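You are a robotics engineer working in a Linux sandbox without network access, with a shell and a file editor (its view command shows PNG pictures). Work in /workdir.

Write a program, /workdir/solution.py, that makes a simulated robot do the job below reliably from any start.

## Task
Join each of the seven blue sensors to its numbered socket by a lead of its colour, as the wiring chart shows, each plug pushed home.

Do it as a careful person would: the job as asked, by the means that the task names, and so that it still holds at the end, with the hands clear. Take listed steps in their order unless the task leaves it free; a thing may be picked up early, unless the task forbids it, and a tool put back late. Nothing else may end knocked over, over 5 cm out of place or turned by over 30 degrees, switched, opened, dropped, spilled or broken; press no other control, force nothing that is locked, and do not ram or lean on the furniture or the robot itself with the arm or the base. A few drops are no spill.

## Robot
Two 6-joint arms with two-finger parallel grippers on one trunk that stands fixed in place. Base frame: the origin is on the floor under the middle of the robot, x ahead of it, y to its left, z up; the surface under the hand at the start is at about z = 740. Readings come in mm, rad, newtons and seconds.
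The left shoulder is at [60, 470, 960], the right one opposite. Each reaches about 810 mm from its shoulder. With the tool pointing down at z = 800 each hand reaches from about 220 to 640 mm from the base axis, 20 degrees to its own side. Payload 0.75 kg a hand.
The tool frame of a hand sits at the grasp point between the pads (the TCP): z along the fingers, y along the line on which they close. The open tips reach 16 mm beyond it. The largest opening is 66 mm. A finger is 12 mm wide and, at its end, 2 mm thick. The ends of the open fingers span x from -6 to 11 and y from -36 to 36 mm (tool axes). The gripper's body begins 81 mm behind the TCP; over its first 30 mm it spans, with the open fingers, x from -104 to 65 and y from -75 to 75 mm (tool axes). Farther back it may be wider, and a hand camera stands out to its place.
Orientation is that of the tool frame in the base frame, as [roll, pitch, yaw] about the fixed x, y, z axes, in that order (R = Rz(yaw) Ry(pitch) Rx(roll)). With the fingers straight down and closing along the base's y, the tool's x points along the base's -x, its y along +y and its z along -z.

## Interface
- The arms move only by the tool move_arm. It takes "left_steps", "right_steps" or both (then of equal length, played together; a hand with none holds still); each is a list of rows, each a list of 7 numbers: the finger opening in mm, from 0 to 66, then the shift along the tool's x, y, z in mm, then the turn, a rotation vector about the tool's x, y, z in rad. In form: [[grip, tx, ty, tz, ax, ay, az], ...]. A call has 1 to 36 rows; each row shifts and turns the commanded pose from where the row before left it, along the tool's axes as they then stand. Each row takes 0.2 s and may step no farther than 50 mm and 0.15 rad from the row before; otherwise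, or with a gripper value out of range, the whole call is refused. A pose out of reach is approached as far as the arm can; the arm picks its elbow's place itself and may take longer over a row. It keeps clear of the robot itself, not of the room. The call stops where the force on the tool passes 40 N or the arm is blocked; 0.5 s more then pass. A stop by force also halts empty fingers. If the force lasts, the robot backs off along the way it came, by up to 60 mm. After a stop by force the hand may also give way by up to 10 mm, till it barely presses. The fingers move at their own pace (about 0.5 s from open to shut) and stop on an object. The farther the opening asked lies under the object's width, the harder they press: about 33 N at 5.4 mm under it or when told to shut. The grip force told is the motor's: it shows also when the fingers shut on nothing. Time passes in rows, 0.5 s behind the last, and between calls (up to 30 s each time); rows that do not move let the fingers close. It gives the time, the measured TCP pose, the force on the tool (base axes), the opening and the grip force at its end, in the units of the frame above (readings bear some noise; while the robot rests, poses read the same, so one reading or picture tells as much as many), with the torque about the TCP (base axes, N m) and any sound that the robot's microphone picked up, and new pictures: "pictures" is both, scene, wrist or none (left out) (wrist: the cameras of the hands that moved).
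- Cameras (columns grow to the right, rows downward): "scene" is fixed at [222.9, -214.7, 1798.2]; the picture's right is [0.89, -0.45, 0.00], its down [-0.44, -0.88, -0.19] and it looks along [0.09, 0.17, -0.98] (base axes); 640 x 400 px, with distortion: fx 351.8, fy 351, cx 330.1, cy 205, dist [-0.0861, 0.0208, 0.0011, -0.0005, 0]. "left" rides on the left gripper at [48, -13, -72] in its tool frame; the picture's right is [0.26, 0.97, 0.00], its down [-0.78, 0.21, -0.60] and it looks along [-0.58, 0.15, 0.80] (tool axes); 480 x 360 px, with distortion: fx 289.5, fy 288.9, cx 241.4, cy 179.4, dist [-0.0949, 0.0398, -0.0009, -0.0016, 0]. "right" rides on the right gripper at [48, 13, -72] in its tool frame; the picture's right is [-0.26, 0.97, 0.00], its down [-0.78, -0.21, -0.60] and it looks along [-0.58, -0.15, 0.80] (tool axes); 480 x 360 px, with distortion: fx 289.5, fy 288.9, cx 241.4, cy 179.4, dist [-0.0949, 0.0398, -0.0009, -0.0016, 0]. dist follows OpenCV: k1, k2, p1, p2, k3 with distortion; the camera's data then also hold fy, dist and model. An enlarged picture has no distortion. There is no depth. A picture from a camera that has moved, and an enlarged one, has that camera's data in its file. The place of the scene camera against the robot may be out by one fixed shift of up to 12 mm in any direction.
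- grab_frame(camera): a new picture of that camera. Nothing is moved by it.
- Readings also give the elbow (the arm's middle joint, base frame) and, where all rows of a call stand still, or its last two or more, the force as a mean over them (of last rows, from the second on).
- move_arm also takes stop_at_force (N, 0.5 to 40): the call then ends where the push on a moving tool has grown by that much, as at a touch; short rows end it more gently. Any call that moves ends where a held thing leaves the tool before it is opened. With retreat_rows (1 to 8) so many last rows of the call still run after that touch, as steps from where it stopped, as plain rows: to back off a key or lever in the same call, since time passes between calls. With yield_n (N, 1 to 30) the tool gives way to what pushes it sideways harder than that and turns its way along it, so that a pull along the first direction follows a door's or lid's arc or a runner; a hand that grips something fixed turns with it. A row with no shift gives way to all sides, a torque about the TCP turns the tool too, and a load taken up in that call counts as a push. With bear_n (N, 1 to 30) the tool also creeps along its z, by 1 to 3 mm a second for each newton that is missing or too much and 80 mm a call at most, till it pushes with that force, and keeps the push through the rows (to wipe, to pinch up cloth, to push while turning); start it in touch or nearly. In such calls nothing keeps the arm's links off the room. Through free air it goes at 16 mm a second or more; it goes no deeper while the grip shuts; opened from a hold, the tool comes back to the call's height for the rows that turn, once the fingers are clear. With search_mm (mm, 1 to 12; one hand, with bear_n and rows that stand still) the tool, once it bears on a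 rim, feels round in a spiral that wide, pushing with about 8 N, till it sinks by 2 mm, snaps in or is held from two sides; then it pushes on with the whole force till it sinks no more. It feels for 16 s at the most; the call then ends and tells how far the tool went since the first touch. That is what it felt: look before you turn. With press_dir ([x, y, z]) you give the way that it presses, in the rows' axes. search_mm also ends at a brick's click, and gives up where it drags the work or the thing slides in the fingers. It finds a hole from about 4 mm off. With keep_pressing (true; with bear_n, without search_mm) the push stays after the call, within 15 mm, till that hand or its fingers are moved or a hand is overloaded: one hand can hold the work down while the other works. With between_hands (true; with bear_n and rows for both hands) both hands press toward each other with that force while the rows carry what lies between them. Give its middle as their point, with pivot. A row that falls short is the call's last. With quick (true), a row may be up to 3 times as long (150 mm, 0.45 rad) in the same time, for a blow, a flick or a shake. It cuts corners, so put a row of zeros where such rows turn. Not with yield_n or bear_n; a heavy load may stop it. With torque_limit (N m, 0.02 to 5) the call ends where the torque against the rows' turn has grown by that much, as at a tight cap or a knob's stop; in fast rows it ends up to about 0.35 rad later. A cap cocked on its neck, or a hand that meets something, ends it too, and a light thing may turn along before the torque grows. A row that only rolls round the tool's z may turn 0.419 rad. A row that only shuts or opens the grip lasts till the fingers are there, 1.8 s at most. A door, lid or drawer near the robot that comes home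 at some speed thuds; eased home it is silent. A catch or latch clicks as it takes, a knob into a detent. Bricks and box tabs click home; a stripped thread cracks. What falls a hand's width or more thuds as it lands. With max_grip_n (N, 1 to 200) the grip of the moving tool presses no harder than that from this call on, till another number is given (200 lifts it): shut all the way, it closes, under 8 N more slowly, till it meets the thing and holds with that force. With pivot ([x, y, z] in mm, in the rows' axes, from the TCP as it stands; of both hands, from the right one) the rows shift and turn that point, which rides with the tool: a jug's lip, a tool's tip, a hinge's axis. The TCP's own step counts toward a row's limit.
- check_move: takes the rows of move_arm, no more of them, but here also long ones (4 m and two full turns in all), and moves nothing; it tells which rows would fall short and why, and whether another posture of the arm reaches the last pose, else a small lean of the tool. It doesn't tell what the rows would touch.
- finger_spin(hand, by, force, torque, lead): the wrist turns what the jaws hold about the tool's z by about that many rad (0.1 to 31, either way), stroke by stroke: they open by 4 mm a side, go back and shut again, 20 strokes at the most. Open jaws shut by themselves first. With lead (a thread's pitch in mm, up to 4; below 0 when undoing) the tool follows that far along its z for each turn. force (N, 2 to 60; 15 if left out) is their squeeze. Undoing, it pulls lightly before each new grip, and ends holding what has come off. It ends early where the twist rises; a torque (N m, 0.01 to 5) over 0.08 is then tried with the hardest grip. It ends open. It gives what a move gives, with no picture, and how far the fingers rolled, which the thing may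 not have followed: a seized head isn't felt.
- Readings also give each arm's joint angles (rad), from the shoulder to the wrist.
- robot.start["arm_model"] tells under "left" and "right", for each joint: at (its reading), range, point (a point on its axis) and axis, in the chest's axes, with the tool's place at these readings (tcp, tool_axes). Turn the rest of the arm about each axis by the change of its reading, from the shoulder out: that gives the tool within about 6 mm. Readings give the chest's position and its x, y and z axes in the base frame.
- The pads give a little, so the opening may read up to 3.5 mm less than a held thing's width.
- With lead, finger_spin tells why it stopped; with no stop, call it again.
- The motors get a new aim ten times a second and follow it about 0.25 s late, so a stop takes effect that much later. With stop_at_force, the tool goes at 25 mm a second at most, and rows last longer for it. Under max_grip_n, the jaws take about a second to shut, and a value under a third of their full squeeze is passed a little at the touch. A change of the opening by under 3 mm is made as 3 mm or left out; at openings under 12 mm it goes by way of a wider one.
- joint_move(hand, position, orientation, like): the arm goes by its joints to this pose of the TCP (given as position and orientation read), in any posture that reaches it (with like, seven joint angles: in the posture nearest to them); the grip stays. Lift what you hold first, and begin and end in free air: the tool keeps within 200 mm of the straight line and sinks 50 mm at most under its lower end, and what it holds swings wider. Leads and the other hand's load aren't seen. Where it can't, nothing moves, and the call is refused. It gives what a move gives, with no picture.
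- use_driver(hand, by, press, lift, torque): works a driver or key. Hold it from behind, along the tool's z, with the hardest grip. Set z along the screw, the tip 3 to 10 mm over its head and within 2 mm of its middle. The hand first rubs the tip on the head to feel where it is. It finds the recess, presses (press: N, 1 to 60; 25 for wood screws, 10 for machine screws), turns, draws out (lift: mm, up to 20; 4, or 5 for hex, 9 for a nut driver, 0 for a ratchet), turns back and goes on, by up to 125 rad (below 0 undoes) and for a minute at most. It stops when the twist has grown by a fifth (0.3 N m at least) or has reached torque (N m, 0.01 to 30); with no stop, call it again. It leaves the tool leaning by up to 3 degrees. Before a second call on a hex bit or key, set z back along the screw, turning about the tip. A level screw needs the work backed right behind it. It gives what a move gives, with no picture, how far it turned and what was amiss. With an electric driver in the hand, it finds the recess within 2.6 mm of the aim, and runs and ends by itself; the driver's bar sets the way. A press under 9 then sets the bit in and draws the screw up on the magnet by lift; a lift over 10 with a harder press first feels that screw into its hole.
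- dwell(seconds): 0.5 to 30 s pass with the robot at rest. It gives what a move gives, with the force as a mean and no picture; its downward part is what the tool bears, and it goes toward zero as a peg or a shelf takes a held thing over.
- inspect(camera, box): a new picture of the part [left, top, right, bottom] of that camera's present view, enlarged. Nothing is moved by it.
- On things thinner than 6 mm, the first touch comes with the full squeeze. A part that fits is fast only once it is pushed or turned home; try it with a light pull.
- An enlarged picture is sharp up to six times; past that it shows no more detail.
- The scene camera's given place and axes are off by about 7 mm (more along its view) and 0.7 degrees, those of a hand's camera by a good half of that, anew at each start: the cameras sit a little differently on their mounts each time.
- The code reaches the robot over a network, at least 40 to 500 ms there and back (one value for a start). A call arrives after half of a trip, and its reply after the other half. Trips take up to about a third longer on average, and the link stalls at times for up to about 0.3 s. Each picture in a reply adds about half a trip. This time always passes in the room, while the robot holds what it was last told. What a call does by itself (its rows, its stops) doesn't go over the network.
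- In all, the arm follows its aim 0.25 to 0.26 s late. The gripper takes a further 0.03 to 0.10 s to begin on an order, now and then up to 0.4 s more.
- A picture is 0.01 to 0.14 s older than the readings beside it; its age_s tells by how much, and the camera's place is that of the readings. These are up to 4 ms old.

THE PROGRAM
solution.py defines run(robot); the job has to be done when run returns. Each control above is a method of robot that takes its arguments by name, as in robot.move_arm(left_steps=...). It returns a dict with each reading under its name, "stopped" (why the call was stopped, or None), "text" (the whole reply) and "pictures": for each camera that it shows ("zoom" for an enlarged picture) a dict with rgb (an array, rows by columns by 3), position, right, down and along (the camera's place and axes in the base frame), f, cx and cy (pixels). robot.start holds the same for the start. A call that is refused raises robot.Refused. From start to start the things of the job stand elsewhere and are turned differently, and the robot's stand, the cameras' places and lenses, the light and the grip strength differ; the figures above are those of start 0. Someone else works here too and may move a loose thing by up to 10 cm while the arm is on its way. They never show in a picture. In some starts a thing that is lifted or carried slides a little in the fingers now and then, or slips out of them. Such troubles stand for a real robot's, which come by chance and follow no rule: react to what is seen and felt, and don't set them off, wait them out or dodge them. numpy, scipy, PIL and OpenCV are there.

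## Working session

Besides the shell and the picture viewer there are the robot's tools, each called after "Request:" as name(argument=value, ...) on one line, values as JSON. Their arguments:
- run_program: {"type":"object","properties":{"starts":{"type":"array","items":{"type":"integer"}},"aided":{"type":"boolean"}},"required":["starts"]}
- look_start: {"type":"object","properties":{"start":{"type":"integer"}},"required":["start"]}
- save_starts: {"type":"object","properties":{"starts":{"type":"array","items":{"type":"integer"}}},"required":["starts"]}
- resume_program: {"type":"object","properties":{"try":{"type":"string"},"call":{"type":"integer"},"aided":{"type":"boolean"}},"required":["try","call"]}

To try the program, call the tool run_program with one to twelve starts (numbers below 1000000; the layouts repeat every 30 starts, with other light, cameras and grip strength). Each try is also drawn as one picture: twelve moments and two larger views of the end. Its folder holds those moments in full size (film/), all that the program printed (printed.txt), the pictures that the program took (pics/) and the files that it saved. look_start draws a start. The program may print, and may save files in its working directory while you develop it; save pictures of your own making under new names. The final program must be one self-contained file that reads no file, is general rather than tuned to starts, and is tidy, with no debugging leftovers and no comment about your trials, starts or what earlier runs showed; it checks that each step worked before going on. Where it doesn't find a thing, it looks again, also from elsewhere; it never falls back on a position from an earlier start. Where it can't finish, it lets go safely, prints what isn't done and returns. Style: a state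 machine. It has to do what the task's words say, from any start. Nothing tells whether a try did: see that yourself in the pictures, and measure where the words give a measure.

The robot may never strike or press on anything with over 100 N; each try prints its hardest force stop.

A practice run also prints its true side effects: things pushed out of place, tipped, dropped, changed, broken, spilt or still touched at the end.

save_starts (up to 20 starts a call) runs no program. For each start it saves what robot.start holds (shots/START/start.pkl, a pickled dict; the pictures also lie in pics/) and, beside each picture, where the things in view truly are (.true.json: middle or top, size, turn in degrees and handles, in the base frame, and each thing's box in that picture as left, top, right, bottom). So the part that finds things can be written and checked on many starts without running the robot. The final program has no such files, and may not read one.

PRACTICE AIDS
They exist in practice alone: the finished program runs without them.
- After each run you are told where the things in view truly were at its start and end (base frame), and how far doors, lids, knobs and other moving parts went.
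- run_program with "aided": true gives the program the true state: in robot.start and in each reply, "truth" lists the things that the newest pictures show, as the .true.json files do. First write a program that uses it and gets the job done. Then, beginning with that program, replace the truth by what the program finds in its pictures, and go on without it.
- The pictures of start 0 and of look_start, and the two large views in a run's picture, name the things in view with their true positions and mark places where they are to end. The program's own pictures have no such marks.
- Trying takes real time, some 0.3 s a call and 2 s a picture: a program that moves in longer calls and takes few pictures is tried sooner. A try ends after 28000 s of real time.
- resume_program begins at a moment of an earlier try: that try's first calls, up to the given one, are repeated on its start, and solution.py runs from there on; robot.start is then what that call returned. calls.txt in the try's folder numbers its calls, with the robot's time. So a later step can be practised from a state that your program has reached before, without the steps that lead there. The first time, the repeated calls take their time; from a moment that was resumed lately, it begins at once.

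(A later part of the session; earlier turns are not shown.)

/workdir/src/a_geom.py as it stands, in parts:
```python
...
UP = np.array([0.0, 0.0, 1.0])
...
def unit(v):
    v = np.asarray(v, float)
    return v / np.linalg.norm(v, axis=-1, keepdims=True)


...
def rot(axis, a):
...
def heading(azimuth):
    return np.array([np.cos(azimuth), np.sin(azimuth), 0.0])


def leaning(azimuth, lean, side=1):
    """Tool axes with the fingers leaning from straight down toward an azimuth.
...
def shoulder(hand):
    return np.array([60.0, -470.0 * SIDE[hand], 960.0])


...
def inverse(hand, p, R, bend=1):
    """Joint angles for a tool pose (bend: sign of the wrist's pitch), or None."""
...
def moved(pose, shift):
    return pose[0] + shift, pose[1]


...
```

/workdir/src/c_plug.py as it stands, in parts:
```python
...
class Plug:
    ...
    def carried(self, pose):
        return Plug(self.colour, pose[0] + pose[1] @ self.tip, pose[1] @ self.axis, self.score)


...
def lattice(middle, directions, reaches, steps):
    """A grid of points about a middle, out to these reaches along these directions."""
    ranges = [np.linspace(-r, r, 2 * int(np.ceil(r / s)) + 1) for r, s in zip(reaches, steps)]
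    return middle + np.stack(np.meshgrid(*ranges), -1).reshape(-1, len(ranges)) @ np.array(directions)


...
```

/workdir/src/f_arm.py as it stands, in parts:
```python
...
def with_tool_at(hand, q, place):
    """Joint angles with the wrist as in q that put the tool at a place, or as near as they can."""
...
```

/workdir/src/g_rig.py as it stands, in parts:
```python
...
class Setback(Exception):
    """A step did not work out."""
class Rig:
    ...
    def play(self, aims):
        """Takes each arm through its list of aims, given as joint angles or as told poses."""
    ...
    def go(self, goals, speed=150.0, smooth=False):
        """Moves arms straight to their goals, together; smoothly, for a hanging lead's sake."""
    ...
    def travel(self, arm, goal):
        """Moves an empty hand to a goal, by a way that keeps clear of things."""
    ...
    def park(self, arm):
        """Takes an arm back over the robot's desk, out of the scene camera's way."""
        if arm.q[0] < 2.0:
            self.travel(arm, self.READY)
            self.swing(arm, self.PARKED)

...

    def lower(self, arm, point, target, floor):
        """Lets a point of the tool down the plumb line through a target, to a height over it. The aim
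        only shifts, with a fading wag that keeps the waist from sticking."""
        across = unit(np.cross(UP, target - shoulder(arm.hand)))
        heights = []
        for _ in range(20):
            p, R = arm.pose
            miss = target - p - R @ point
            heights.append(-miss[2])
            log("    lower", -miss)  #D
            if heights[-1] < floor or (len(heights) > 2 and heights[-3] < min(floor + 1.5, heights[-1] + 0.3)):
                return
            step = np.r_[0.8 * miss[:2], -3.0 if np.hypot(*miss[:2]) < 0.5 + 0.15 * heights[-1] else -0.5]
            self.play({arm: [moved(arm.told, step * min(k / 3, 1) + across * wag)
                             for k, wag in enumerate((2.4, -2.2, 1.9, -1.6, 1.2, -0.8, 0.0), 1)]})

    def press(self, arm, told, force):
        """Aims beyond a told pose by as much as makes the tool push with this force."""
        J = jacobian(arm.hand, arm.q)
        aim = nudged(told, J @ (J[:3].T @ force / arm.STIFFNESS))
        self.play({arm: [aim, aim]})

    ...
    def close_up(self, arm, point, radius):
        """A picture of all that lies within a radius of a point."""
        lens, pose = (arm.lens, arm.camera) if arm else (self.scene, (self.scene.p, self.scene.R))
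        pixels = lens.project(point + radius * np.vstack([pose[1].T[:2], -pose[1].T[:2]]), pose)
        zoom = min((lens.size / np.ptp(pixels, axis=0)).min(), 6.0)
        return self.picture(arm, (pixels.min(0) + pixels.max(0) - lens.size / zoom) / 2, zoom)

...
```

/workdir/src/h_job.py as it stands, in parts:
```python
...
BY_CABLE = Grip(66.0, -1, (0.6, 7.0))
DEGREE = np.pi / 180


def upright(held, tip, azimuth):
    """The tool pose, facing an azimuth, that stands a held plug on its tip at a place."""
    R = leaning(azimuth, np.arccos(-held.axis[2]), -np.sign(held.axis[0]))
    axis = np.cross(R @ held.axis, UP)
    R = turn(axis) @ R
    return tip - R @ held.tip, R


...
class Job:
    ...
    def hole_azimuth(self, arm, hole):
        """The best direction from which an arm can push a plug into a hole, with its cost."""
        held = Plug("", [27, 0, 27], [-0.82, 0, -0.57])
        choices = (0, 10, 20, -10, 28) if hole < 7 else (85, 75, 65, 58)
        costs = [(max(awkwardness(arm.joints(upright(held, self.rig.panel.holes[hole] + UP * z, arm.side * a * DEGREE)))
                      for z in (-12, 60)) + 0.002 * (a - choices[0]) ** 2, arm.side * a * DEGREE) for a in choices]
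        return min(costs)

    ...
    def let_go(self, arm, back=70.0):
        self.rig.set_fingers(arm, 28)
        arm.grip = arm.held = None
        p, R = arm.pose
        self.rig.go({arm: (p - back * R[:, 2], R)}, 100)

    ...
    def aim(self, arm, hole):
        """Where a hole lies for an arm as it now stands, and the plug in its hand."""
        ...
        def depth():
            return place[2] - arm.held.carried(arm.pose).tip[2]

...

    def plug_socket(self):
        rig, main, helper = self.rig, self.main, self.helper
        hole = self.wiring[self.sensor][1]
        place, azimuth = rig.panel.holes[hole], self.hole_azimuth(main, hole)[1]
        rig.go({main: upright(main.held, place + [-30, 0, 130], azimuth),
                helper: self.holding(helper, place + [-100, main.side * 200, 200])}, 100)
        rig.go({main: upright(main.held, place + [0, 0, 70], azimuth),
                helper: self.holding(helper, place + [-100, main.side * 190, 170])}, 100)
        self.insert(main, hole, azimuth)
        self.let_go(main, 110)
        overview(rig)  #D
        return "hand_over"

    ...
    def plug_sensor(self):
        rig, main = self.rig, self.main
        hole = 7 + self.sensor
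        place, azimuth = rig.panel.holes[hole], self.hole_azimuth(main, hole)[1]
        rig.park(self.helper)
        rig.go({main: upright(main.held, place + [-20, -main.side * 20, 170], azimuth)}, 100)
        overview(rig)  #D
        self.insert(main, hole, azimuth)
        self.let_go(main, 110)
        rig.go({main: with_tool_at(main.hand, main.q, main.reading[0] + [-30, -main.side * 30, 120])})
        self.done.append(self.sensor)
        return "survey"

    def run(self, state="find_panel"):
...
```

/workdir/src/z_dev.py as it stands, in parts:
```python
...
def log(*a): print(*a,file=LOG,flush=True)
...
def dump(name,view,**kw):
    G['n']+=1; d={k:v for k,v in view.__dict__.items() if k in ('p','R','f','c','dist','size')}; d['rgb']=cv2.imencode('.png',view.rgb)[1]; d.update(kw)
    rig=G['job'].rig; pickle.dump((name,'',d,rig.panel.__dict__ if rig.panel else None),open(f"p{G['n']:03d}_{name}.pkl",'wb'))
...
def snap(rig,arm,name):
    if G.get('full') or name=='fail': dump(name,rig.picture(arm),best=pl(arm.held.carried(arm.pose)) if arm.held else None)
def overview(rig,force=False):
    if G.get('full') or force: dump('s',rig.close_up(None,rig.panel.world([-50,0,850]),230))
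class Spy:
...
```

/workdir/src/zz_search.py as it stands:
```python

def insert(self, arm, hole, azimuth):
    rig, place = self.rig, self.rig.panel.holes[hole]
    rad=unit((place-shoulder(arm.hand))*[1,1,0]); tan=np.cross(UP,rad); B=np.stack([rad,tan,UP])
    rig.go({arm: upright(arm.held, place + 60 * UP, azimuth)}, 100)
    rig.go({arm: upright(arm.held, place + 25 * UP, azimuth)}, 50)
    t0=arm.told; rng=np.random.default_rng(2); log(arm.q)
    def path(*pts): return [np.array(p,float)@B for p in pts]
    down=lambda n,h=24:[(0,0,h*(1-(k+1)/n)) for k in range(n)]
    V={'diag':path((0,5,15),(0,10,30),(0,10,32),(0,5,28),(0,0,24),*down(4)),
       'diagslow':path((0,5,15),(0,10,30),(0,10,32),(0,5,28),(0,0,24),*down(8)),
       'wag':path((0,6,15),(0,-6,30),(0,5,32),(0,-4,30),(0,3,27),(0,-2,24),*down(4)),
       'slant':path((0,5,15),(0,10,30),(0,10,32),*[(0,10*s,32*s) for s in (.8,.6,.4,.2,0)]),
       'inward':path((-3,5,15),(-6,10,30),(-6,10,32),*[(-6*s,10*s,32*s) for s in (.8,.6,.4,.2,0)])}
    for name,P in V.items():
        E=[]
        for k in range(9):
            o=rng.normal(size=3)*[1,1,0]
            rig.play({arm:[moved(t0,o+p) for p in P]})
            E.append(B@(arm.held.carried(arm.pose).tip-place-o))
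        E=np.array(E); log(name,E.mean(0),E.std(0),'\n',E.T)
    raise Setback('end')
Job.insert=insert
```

```bash
cd /workdir; rm src/zz_search.py; python3 - <<'EOF'
import re
s=open('src/g_rig.py').read()
a=s.index('    def lower(self'); b=s.index('    def press(self')
s=s[:a]+'''    def peck(self, arm, told):
        """Lifts the tool and lets it down to a told pose, always by the same way, so that the
        joints' friction holds it back alike each time."""
        outward = unit((told[0] - shoulder(arm.hand)) * [1, 1, 0])
        way = np.array([(6, 0, 24), (8, 4, 33), (0, 9, 33), (0, 8, 27), (0, 5, 21), (0, 2.5, 15),
                        (0, 0, 10), (0, 0, 5), (0, 0, 0)]) @ [outward, np.cross(UP, outward), UP]
        self.play({arm: [moved(told, shift) for shift in way]})

'''+s[b:]
open('src/g_rig.py','w').write(s)
s=open('src/h_job.py').read()
a=s.index('    def insert(self'); b=s.index('    def plug_socket(self')
s=s[:a]+'''    def insert(self, arm, hole, azimuth):
        """Pecks lightly at a hole with the held plug till it enters, and then pushes it home."""
        rig, place = self.rig, self.rig.panel.holes[hole]
        spots = lattice(np.zeros(3), np.eye(3)[:2], (3.5, 3.5), (0.25, 0.25))
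        near = np.linalg.norm(spots[:, None] - spots, axis=2) < 1.2
        chances = 1 / (1 + (spots ** 2).sum(1) / 2) ** 2.5

        def miss():
            return arm.held.carried(arm.pose).tip - place + TIP_BIAS * heading(azimuth)

        for _ in range(4):
            rig.go({arm: upright(arm.held, place + 32 * UP, azimuth)}, 100)
            place = self.aim(arm, hole)
            rig.go({arm: upright(arm.held, place - TIP_BIAS * heading(azimuth) + 12 * UP, azimuth)}, 50)
            told = moved(arm.told, -4 * UP)
            rig.peck(arm, told)
            place = self.aim(arm, hole)
            told, target, rig.heard = moved(told, -miss() - 4 * UP), np.zeros(3), ""
            for _ in range(5):
                wanted = spots[(near @ chances).argmax()]
                told, target = moved(told, wanted - target), wanted
                rig.peck(arm, told)
                landed = miss()
                log("  peck", hole, target, landed)  #D
                if landed[2] < 2.5 and np.hypot(*landed[:2]) < 3.5:
                    if self.push_home(arm, moved(told, (4 - landed[2]) * UP), lambda: -miss()[2]):
                        log("SEATED", hole, arm.hand, arm.held.colour, miss() @ rot(2, azimuth), arm.q[2])  #D
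                        return
                    chances *= 1 - 0.8 * (np.linalg.norm((spots - miss())[:, :2], axis=1) < 1.2)
                told = moved(told, np.r_[0.6 * (target - landed)[:2], -max(landed[2] - 0.5, 0)])
            snap(rig, arm, "fail")  #D
        raise Setback("the plug doesn't go home")

    def push_home(self, arm, touching, depth):
        """Pushes harder and harder while the plug is in the hole, till it snaps. At the told pose
        touching, the plug's tip is level with the hole's rim."""
        rig = self.rig
        for force in (5, 10, 14, 18, 22, 25):
            if "snap" in rig.heard or (force > 5 and depth() < 1.6):
                break
            rig.press(arm, moved(touching, -min(depth() + 2, 10.5) * UP), -force * UP)
            log("    push", force, round(depth(), 1), rig.heard)  #D
        if depth() > 1.6:
            rig.press(arm, moved(touching, -depth() * UP), 2 * UP)
        return "snap" in rig.heard

'''+s[b:]
s=s.replace('''DEGREE = np.pi / 180
''','''DEGREE = np.pi / 180
TIP_BIAS = 1.5  # a held plug's tip lies this much farther from the hand than its outline suggests
''')
open('src/h_job.py','w').write(s)
EOF
./mk 0 028_start15 114
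```

```text
runs/028_start15/c0114_plug_sensor.ck
1470 solution.py
```

Request:
resume_program(try="028_start15", call=114)

```text
start 15: the program ran to its end; ended at 623 s after 232 calls; force stops 1, the hardest at 40 N; side effects: io orange lead4 is still touched; picture: runs/034_start15/film.png
truly, at the start (base frame, mm): yellow sensor lead middle [339.0, 270.0, 743.0]; yellow plug middle [345.0, 155.0, 747.0], turned 12.0 degrees; yellow plug middle [384.0, 164.0, 747.0], turned -166.0 degrees; yellow sensor lead middle [367.0, -383.0, 743.0]; yellow plug middle [344.0, -269.0, 747.0], turned -180.0 degrees; yellow plug middle [384.0, -268.0, 747.0], turned 2.0 degrees; orange sensor lead middle [417.0, 251.0, 745.0]; orange plug middle [416.0, 137.0, 749.0], turned 53.0 degrees; orange plug middle [458.0, 149.0, 747.0], turned -153.0 degrees; black sensor lead middle [505.0, -500.0, 743.0]; black plug middle [481.0, -386.0, 747.0], turned -179.0 degrees; black plug middle [521.0, -385.0, 747.0], turned 3.0 degrees; orange sensor lead middle [533.0, 251.0, 743.0]; orange plug middle [512.0, 139.0, 747.0], turned -2.0 degrees; orange plug middle [550.0, 135.0, 747.0], turned -177.0 degrees; black sensor lead middle [678.0, 227.0, 743.0]
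truly, at the end (base frame, mm): yellow sensor lead middle [530.0, -44.0, 843.0]; yellow plug middle [470.0, 31.0, 797.0], turned -81.0 degrees; yellow plug middle [585.0, -13.0, 811.0], turned -89.0 degrees; yellow sensor lead middle [367.0, -383.0, 743.0]; yellow plug middle [344.0, -269.0, 747.0], turned -180.0 degrees; yellow plug middle [384.0, -268.0, 747.0], turned 2.0 degrees; orange sensor lead middle [417.0, 251.0, 745.0]; orange plug middle [416.0, 137.0, 749.0], turned 53.0 degrees; orange plug middle [458.0, 149.0, 747.0], turned -153.0 degrees; black sensor lead middle [505.0, -500.0, 743.0]; orange sensor lead middle [538.0, -158.0, 888.0]; orange plug middle [585.0, -58.0, 811.0], turned 131.0 degrees; orange plug middle [471.0, -145.0, 797.0], turned -102.0 degrees; black sensor lead middle [678.0, 227.0, 743.0]; black plug middle [622.0, 126.0, 747.0], turned -20.0 degrees; black plug middle [659.0, 113.0, 747.0], turned 162.0 degrees
EXC Setback('the arm was stopped (stopped in row 5 (right hand): the force on the tool passed its limit at 40 N (the readings are from after the stop); the commanded pose is now the measured one)')
done [0, 1] t622#346 354
```

```bash
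cd /workdir; ./lg 034_start15 '1,$' 200 | grep -v '^ p[0-9]\|^ cand\|^sight\|^watch'
```

```text
== plug_sensor t0#114
held left 13.3 [28.8 -0.30 24.4] [-0.82 0.01 -0.57] 0.88
held left 13.3 [28.7 -0.41 24.4] [-0.82 0.01 -0.57] 0.89
 peck 7 [0.00 0.00 0.00] [3.4 -1.11 4.0]
 peck 7 [0.00 0.00 0.00] [-2.2 -2.3 0.05]
 push 5 0.2 
 peck 7 [0.00 0.00 0.00] [6.2 5.4 0.23]
 peck 7 [0.00 0.00 0.00] [-0.14 -2.2 3.6]
 peck 7 [0.00 0.00 0.00] [3.1 4.7 0.06]
held left 13.3 [28.8 -0.38 24.0] [-0.83 0.01 -0.56] 0.78
held left 13.3 [28.8 -0.43 24.0] [-0.83 0.01 -0.56] 0.94
 peck 7 [0.00 0.00 0.00] [3.1 0.13 4.2]
 peck 7 [0.00 0.00 0.00] [-0.59 -3.4 -0.01]
 push 5 -0.0 
 peck 7 [0.00 0.00 0.00] [3.1 3.8 0.25]
 peck 7 [0.00 0.00 0.00] [3.2 2.6 0.03]
 peck 7 [0.00 0.00 0.00] [0.37 2.6 -0.09]
 push 5 0.1 
held left 13.3 [29.2 -0.30 23.0] [-0.84 0.00 -0.54] 0.8
held left 13.3 [29.2 -0.29 23.0] [-0.84 0.00 -0.54] 0.89
 peck 7 [0.00 0.00 0.00] [5.7 4.5 0.13]
 peck 7 [0.00 0.00 0.00] [-2.1 -0.91 0.17]
 push 5 0.1 
 peck 7 [0.00 0.00 0.00] [-3.7 -3.9 0.02]
 peck 7 [0.00 0.00 0.00] [4.9 4.2 0.18]
 peck 7 [0.00 0.00 0.00] [0.26 0.12 -1.07]
 push 5 2.8 
 push 10 5.6 
 push 14 6.9 
 push 18 11.5 heard: snap
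SEATED 7 left yellow [-0.31 0.12 -11.2] 0.860328835594221
== survey t307#168
CHOSE 1 0.0 left 66.0 yellow [379.4 135.1 747.2] [80.0 0.00 0.00] 0
== pick_up t314#178
shut left 3.2 [-62.7 -1.38 22.6] [0.98 0.00 -0.17]
== take_hanging t355#192
shut 13.3 [29.9 0.78 18.0] [-0.90 0.00 -0.43]
held 13.3 [30.3 -0.33 18.2] [-0.91 0.01 -0.42] 0.9
== plug_socket t374#205
held 13.3 [29.4 -0.52 17.2] [-0.91 0.00 -0.42] 0.87
held 13.3 [29.3 -0.52 17.1] [-0.91 -0.00 -0.42] 0.69
 peck 0 [0.00 0.00 0.00] [-0.20 0.16 -2.6]
 push 5 3.5 
 push 10 6.1 
 push 14 11.2 heard: snap
SEATED 0 yellow [0.76 0.32 -11.3] 1.015761025741266
== hand_over t403#221
shut 13.3 [28.0 -0.36 22.9] [-0.82 0.01 -0.57]
held 13.3 [27.2 -0.69 23.9] [-0.82 0.00 -0.57] 0.84
== plug_sensor t425#238
held 13.3 [27.3 -0.46 23.8] [-0.82 -0.00 -0.57] 0.82
held 13.3 [27.4 -0.52 23.6] [-0.82 -0.00 -0.57] 0.76
 peck 8 [0.00 0.00 0.00] [0.85 0.57 -0.39]
 push 5 1.9 
 push 10 4.1 
 push 14 6.1 
 push 18 10.3 heard: snap
SEATED 8 yellow [0.08 -0.46 -10.8] 0.8706672757980466
== survey t464#257
CHOSE 2 0.0 left 66.0 orange [500.0 109.2 747.2] [80.0 0.00 0.00] 0
== pick_up t472#267
shut left 3.1 [-63.4 -0.74 21.6] [0.99 0.00 -0.17]
== take_hanging t512#280
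shut 13.3 [32.0 -0.95 18.3] [-0.90 0.00 -0.43]
held 13.3 [32.7 -0.75 18.8] [-0.91 0.00 -0.42] 0.9
== plug_socket t530#292
held 13.3 [33.0 -0.48 18.6] [-0.91 -0.00 -0.41] 0.83
held 13.3 [32.8 -0.49 19.0] [-0.91 -0.00 -0.42] 0.88
 peck 4 [0.00 0.00 0.00] [-0.31 0.08 -2.2]
 push 5 3.3 
 push 10 5.9 
 push 14 10.9 heard: snap
SEATED 4 orange [-1.17 -0.04 -11.0] 1.8907583695966943
== hand_over t558#308
shut 13.4 [27.8 -0.08 22.7] [-0.82 0.01 -0.57]
held 13.4 [28.3 -1.11 23.2] [-0.82 0.02 -0.57] 0.96
== plug_sensor t580#323
held 13.3 [28.4 -0.69 23.0] [-0.82 0.01 -0.57] 0.78
held 13.3 [28.2 -0.32 22.9] [-0.82 0.00 -0.57] 0.52
 peck 9 [0.00 0.00 0.00] [-0.26 -0.51 -2.2]
 push 5 4.3 
 push 10 5.9 
 push 14 6.5 
 push 18 10.5 heard: snap
SEATED 9 orange [-0.22 0.02 -10.6] 0.8297799792443119
 TEXT t622#343 move_arm stopped in row 5 (hand): the force on the tool passed its limit at 40 N (the readings are from after the stop); the commanded pose is now the measured one ['stopped in row 5 (r
Traceback (most recent call last):
 File "solution.py", line 1461, in run
 try: job.run(state)
 ~~~~~~~^^^^^^^
 File "solution.py", line 1407, in run
 state = getattr(self, state)()
 File "solution.py", line 1400, in plug_sensor
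 rig.go({main: with_tool_at(main.hand, main.q, main.reading[0] + [-30, -main.side * 30, 120])})
 ~~~~~~^^^^^^^^^^^^^^^^^^^^^^^^^^^^^^^^^^^^^^^^^^^^^^^^^^^^^^^^^^^^^^^^^^^^^^^^^^^^^^^^^^^^^^^^
 File "solution.py", line 854, in go
 self.play(aims)
 ~~~~~~~~~^^^^^^
 File "solution.py", line 830, in play
 raise Setback(f"the arm was stopped ({reply['stopped']})")
<run_path>.Setback: the arm was stopped (stopped in row 5 (hand): the force on the tool passed its limit at 40 N (the readings are from after the stop); the commanded pose is now the measured one)

left [-148.3 250.0 1087.2] [2.3 -0.16 1.7 -0.00 1.7 -0.00] 28.1
[513.5 -125.0 898.4] [0.39 0.70 1.31 1.02 1.06 -1.7] 28.1
```

```bash
cd /workdir; cat show.py | head -40; ls runs/034_start15 | grep -v 'plug\|sight\|\.ck'; ls runs/034_start15/film; python3 show.py 034_start15 end,s - 3 640
```

```text
from dev import *
# show.py RUN names [a:b] [cols] [width]
vs=views(sys.argv[1],*sys.argv[2].split(','))
if len(sys.argv)>3 and sys.argv[3]!='-':
    if ':' in sys.argv[3]: a,b=sys.argv[3].split(':'); vs=[v for v in vs if int(a)<=int(v.name[:3])<=int(b)]
    else: vs=[v for v in vs if int(v.name[:3]) in map(int,sys.argv[3].split(','))]
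W=int(sys.argv[5]) if len(sys.argv)>5 else 380; ims=[]
for v in vs:
    k=W/v.size[0]; im=cv2.resize(v.rgb[:,:,::-1],None,fx=k,fy=k,interpolation=cv2.INTER_AREA); im=np.clip(im*min(2,200/np.percentile(im,95)),0,255).astype(np.uint8)
    if hasattr(v,'d'): dots(im,v.project(PanelFit(v,v.panel,None).points,nudged((v.p,v.R),v.d)),k)
    if getattr(v,'best',None): drawplug(im,v,mkplug(v.best),k)
    elif getattr(v,'guess',None): drawplug(im,v,mkplug(v.guess),k,(255,0,255))
    cv2.putText(im,v.name,(4,16),0,.5,(0,255,0),1); ims.append(im)
sheet(ims,'v/a.png',int(sys.argv[4]) if len(sys.argv)>4 else 5); print(len(ims))
calls.txt
film
film.png
log.txt
p034_fail.pkl
p037_fail.pkl
p075_end.pkl
p076_end.pkl
p077_s.pkl
pics
printed.txt
s040.jpg
s058.jpg
solution.py
00_206s.png
01_239s.png
02_267s.png
03_281s.png
04_314s.png
05_350s.png
06_391s.png
07_434s.png
08_484s.png
09_512s.png
10_570s.png
11_623s.png
3
```

View /workdir/v/a.png

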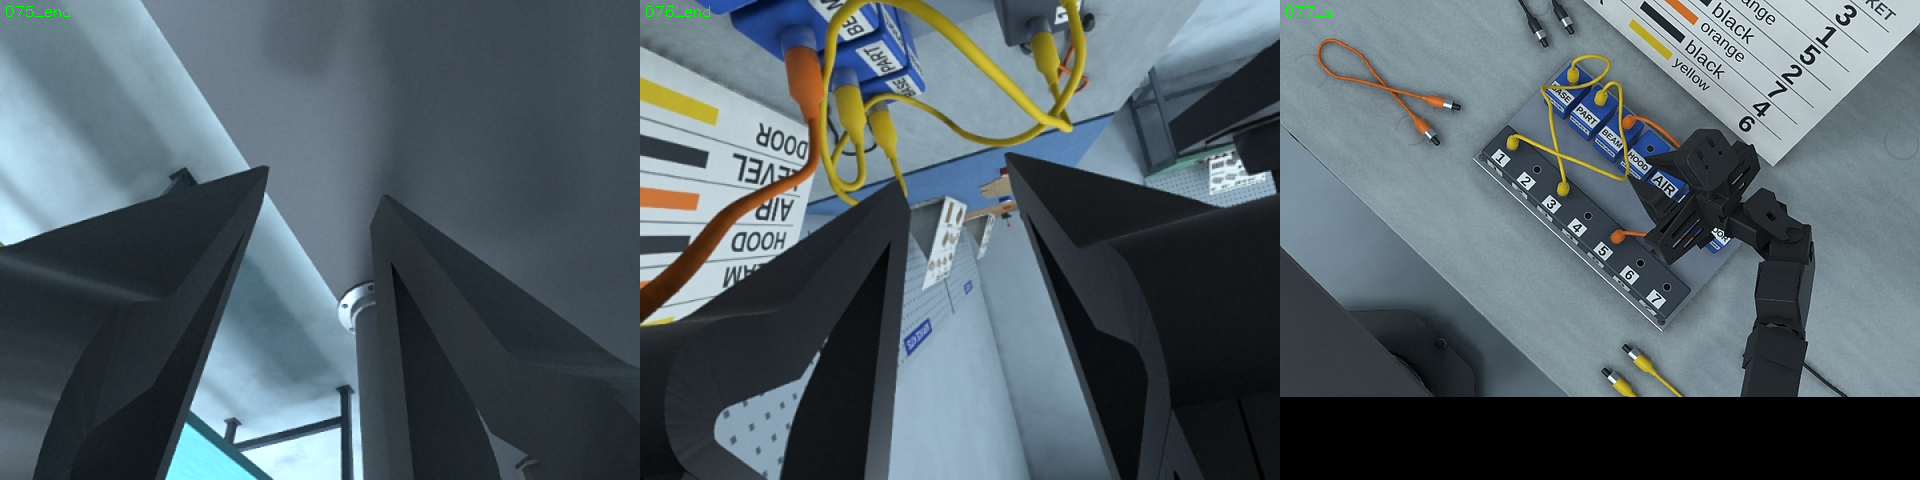

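View /workdir/runs/034_start15/film.png

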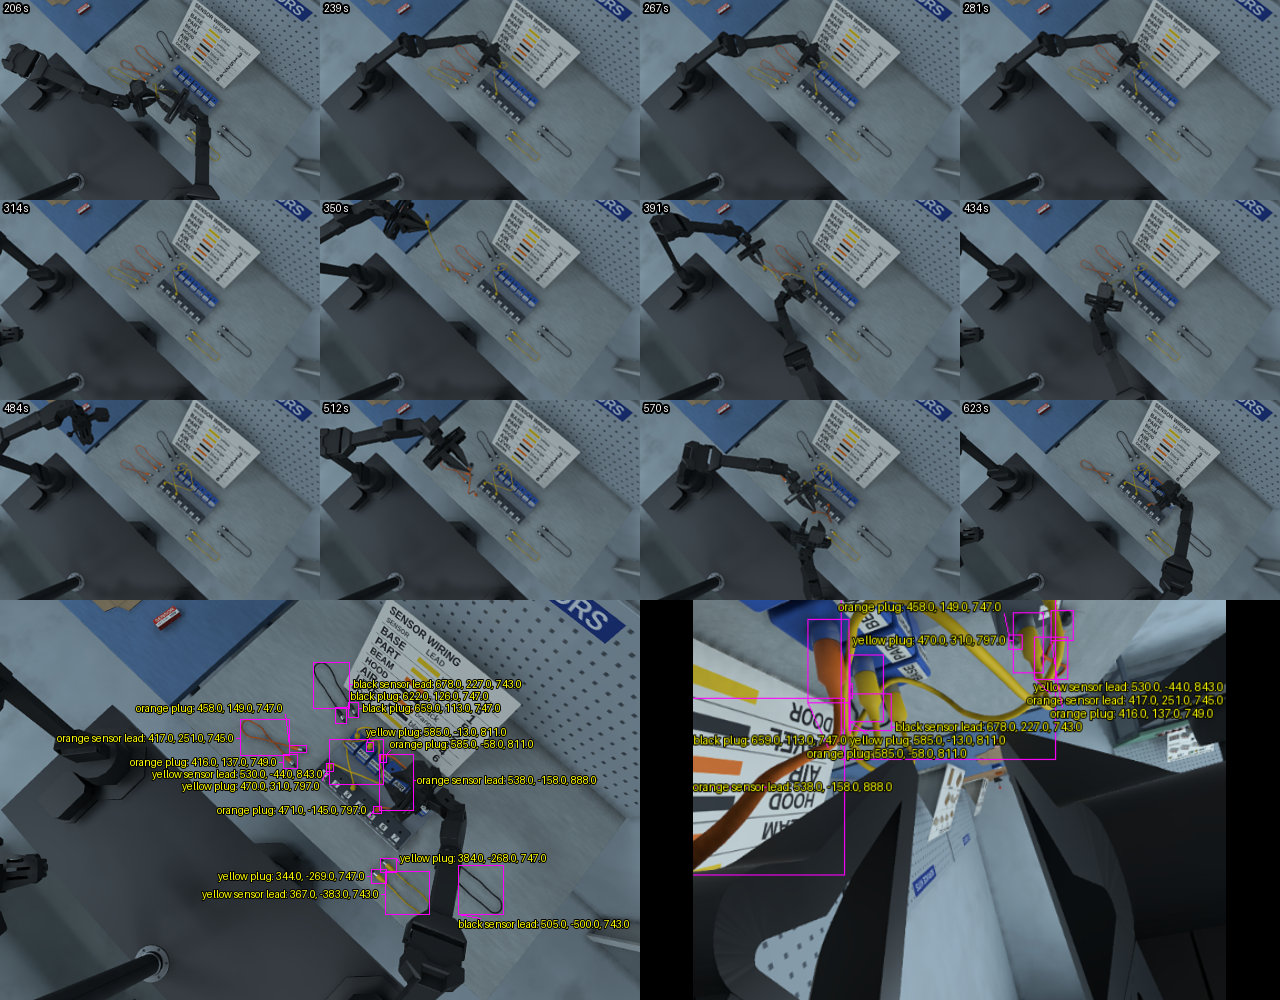

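```bash
cd /workdir; python3 - <<'EOF'
s=open('src/g_rig.py').read()
a=s.index('        outward = unit((told[0]'); b=s.index('    def press(self')
s=s[:a]+'''        across = unit(np.cross(UP, told[0] - shoulder(arm.hand)))
        way = np.array([(4, 34), (9, 35), (8, 28), (5, 22), (2.5, 16), (0, 10), (0, 5), (0, 0)]) @ [across, UP]
        raised = inverse(arm.hand, *told) - [0, 0.045, 0, 0, 0, 0]
        self.play({arm: [raised] + [moved(told, shift) for shift in way]})

'''+s[b:]
open('src/g_rig.py','w').write(s)
EOF
cat > src/zz_x.py <<'EOF'

def plug_sensor(self):
    rig, main, helper = self.rig, self.main, self.helper
    hole = 7 + self.sensor
    place, azimuth = rig.panel.holes[hole], self.hole_azimuth(main, hole)[1]
    R=leaning(helper.side*35*DEGREE,45*DEGREE,-1)
    cam=place+[-30,main.side*-60,70]-R@unit(helper.mount[1]@[0,-0.3,1])*330
    R=leaning(helper.side*35*DEGREE,80*DEGREE,1)
    cam=place+[-30,main.side*-60,70]-R@unit(helper.mount[1]@[0,-0.3,1])*330
    R=leaning(helper.side*35*DEGREE,50*DEGREE,1)
    cam=place+[-30,main.side*-60,70]-R@unit(helper.mount[1]@[0,-0.3,1])*330
    helper.opening=66; rig.travel(helper,(cam-R@helper.mount[0],R))
    def look():
        dump('h',rig.close_up(helper,place+[-30,main.side*-60,70],130)); dump('s',rig.close_up(None,place+[-50,main.side*-60,70],130))
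    look()
    rig.go({main: upright(main.held, place + [-20, -main.side * 20, 170], azimuth)}, 100); look()
    rig.go({main: upright(main.held, place + [0, 0, 70], azimuth)}, 100); look()
    self.insert(main, hole, azimuth); look()
    self.let_go(main, 50); look()
    self.let_go(main, 60); look()
    rig.go({main: with_tool_at(main.hand, main.q, main.reading[0] + [-10, -main.side * 10, 40])}); look()
    raise Setback('end')
Job.plug_sensor=plug_sensor
EOF
./mk 0 034_start15 323
```

```text
runs/034_start15/c0323_plug_sensor.ck
1493 solution.py
```

Request:
resume_program(try="034_start15", call=323)

```text
start 15: the program ran to its end; ended at 629 s after 39 calls; force stops 0; side effects: io orange lead4 is still touched; picture: runs/035_start15/film.png
truly, at the start (base frame, mm): yellow sensor lead middle [339.0, 270.0, 743.0]; yellow plug middle [345.0, 155.0, 747.0], turned 12.0 degrees; yellow plug middle [384.0, 164.0, 747.0], turned -166.0 degrees; yellow sensor lead middle [367.0, -383.0, 743.0]; yellow plug middle [344.0, -269.0, 747.0], turned -180.0 degrees; yellow plug middle [384.0, -268.0, 747.0], turned 2.0 degrees; orange sensor lead middle [417.0, 251.0, 745.0]; orange plug middle [416.0, 137.0, 749.0], turned 53.0 degrees; orange plug middle [458.0, 149.0, 747.0], turned -153.0 degrees; black sensor lead middle [505.0, -500.0, 743.0]; black plug middle [481.0, -386.0, 747.0], turned -179.0 degrees; black plug middle [521.0, -385.0, 747.0], turned 3.0 degrees; orange sensor lead middle [533.0, 251.0, 743.0]; orange plug middle [512.0, 139.0, 747.0], turned -2.0 degrees; orange plug middle [550.0, 135.0, 747.0], turned -177.0 degrees; black sensor lead middle [678.0, 227.0, 743.0]
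truly, at the end (base frame, mm): yellow sensor lead middle [530.0, -45.0, 842.0]; yellow plug middle [470.0, 31.0, 797.0], turned -81.0 degrees; yellow plug middle [585.0, -13.0, 811.0], turned -89.0 degrees; yellow sensor lead middle [367.0, -383.0, 743.0]; yellow plug middle [344.0, -269.0, 747.0], turned -180.0 degrees; yellow plug middle [384.0, -268.0, 747.0], turned 2.0 degrees; orange sensor lead middle [417.0, 251.0, 745.0]; orange plug middle [416.0, 137.0, 749.0], turned 53.0 degrees; orange plug middle [458.0, 149.0, 747.0], turned -153.0 degrees; black sensor lead middle [505.0, -500.0, 743.0]; black plug middle [481.0, -386.0, 747.0], turned -179.0 degrees; black plug middle [521.0, -385.0, 747.0], turned 3.0 degrees; orange sensor lead middle [548.0, -157.0, 891.0]; orange plug middle [585.0, -58.0, 811.0], turned 131.0 degrees; orange plug middle [472.0, -146.0, 797.0], turned -102.0 degrees; black sensor lead middle [678.0, 227.0, 743.0]
EXC Setback('end')
done [0, 1] t627#362 66
```

```bash
cd /workdir; ./lg 035_start15 '1,$' 200 | grep -v '^ p[0-9]\|^ cand\|^sight\|^watch' | head -30; python3 show.py 035_start15 h,s - 4 480
```

```text
== plug_sensor t0#323
held 13.3 [28.4 -0.70 23.0] [-0.82 0.01 -0.57] 0.82
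held 13.3 [28.5 -0.56 22.3] [-0.81 0.01 -0.58] 0.51
 peck 9 [0.00 0.00 0.00] [0.40 -0.44 -1.06]
 push 5 1.8 
 push 10 4.2 
 push 14 5.9 
 push 18 10.1 heard: snap
SEATED 9 orange [0.15 -0.81 -10.3] 0.8189464992113178
Traceback (most recent call last):
 File "solution.py", line 1461, in run
 try: job.run(state)
 ~~~~~~~^^^^^^^
 File "solution.py", line 1407, in run
 state = getattr(self, state)()
 File "solution.py", line 1490, in plug_sensor
 raise Setback('end')
<run_path>.Setback: end

left [350.6 -4.9 961.4] [1.16 0.33 1.7 -0.95 0.50 1.22] 66.0
[530.2 -120.6 899.0] [0.39 0.75 1.23 1.01 1.06 -1.7] 27.9
15
```

View /workdir/v/a.png

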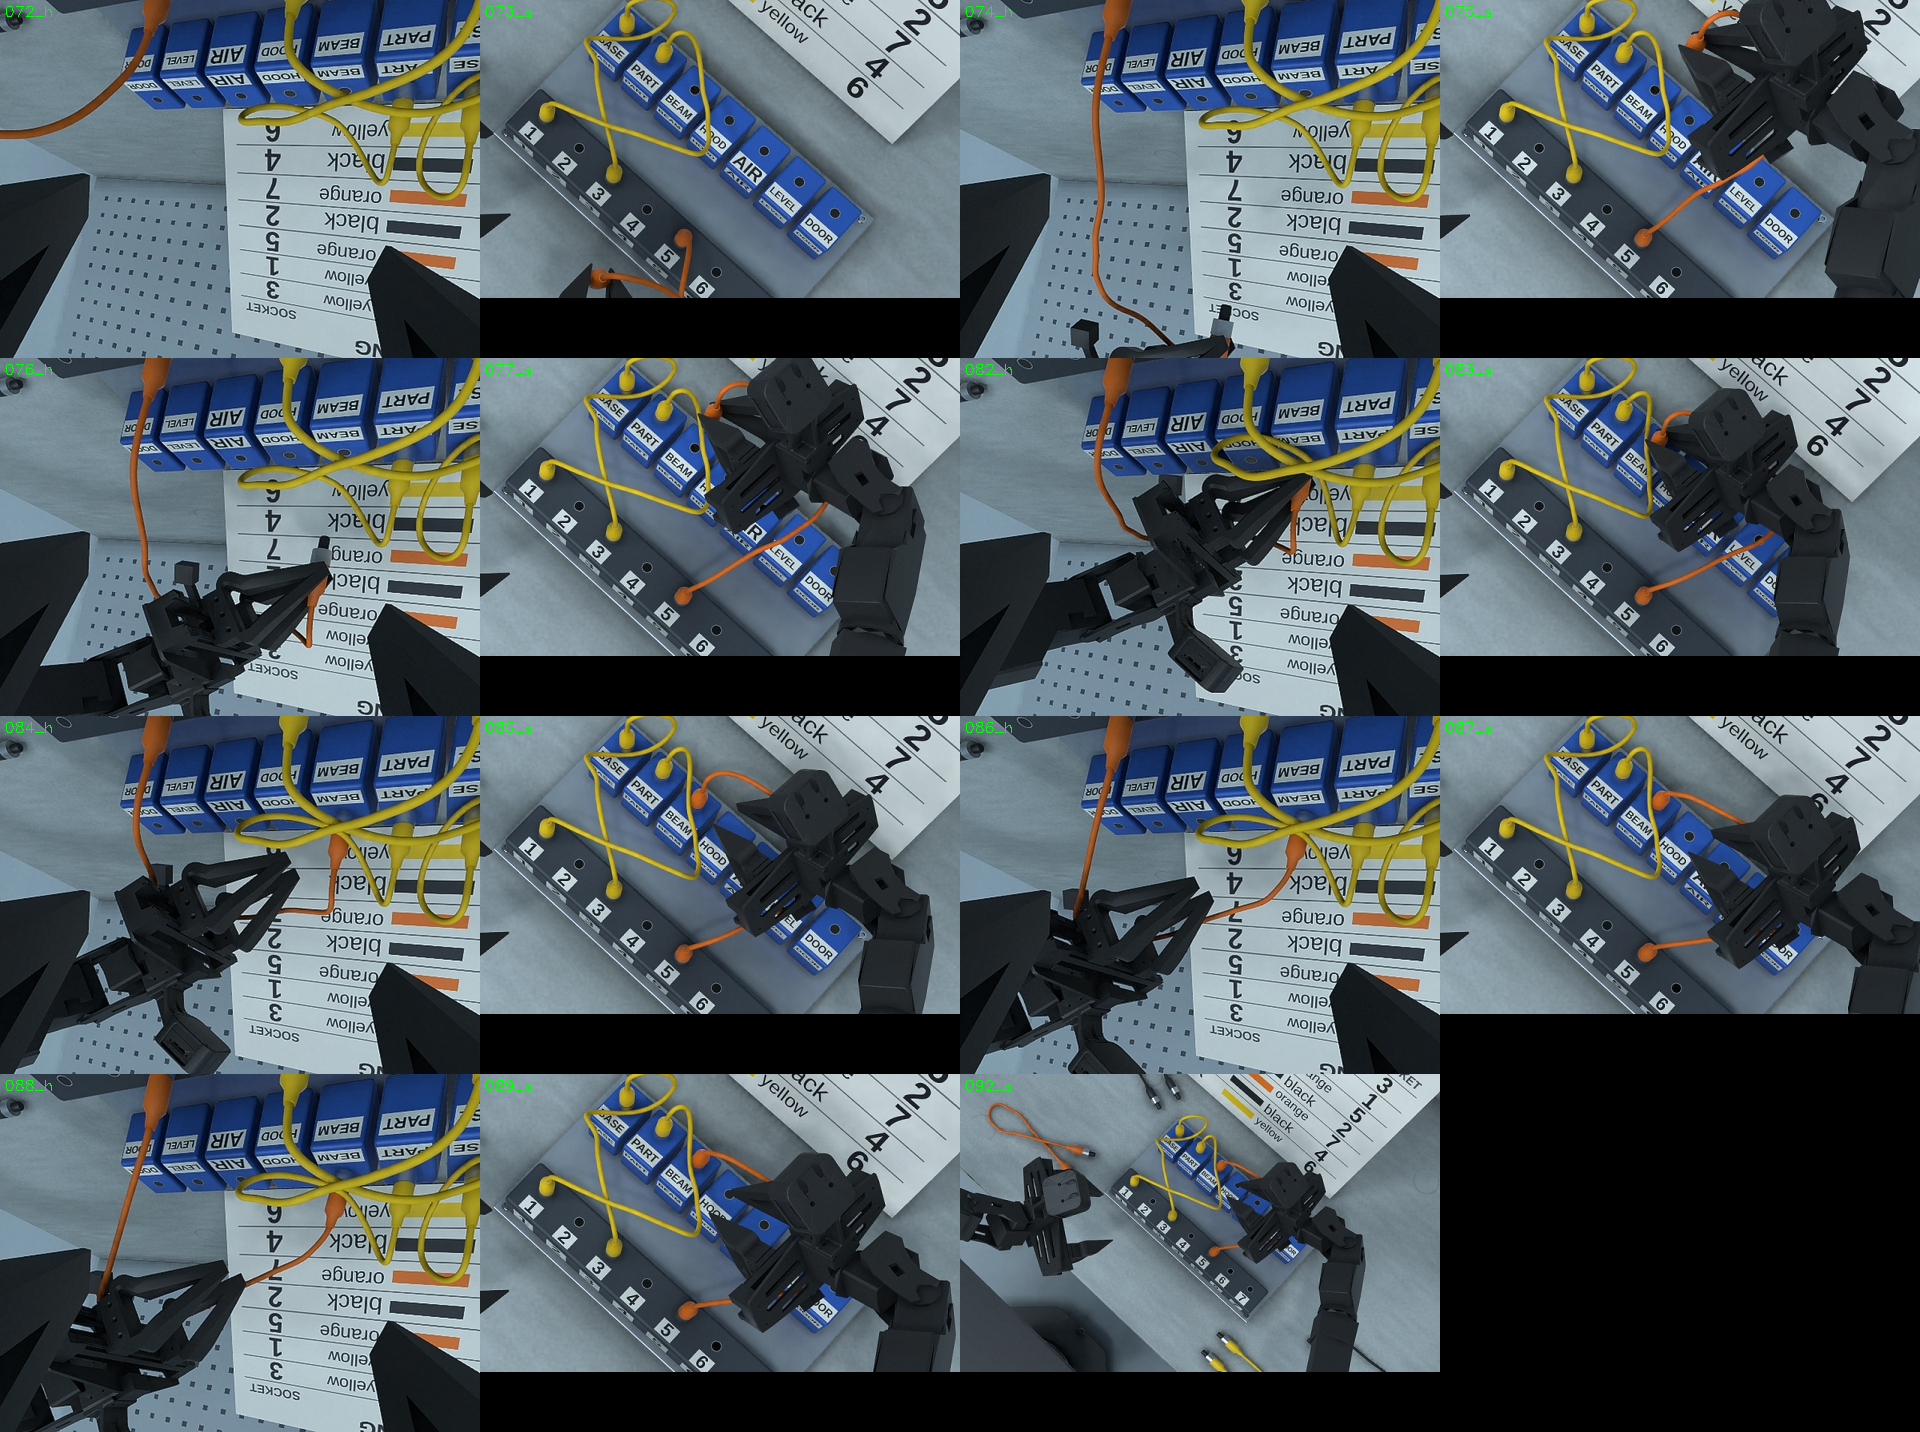

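```bash
cd /workdir; rm src/zz_x.py; python3 - <<'EOF'
s=open('src/h_job.py').read()
s=s.replace('''        rig.park(self.helper)
        rig.go({main: upright(main.held, place + [-20, -main.side * 20, 170], azimuth)}, 100)
''','''        rig.park(self.helper)
        # The plug goes round the socket's outer side, so that the cable stays ahead of the fingers.
        socket = rig.panel.holes[self.wiring[self.sensor][1]]
        y = -main.side * max(-main.side * socket[1] + 120, -main.side * place[1])
        for x, facing in ((self.front, main.side * 35 * DEGREE), (place[0] - 50, azimuth)):
            height = np.sqrt(max(250 ** 2 - (x - socket[0]) ** 2 - (y - socket[1]) ** 2, 130 ** 2))
            rig.go({main: upright(main.held, np.array([x, y, socket[2] + min(height, 185)]), facing)}, 100)
        rig.go({main: upright(main.held, place + [-20, 0, 150], azimuth)}, 100)
''')
open('src/h_job.py','w').write(s)
s=open('src/z_dev.py').read()
s=s.replace("def overview(rig,force=False):\n    if G.get('full') or force:","def overview(rig,force=False):\n    if True:")
open('src/z_dev.py','w').write(s)
EOF
./mk 0
```

```text
1476 solution.py
```

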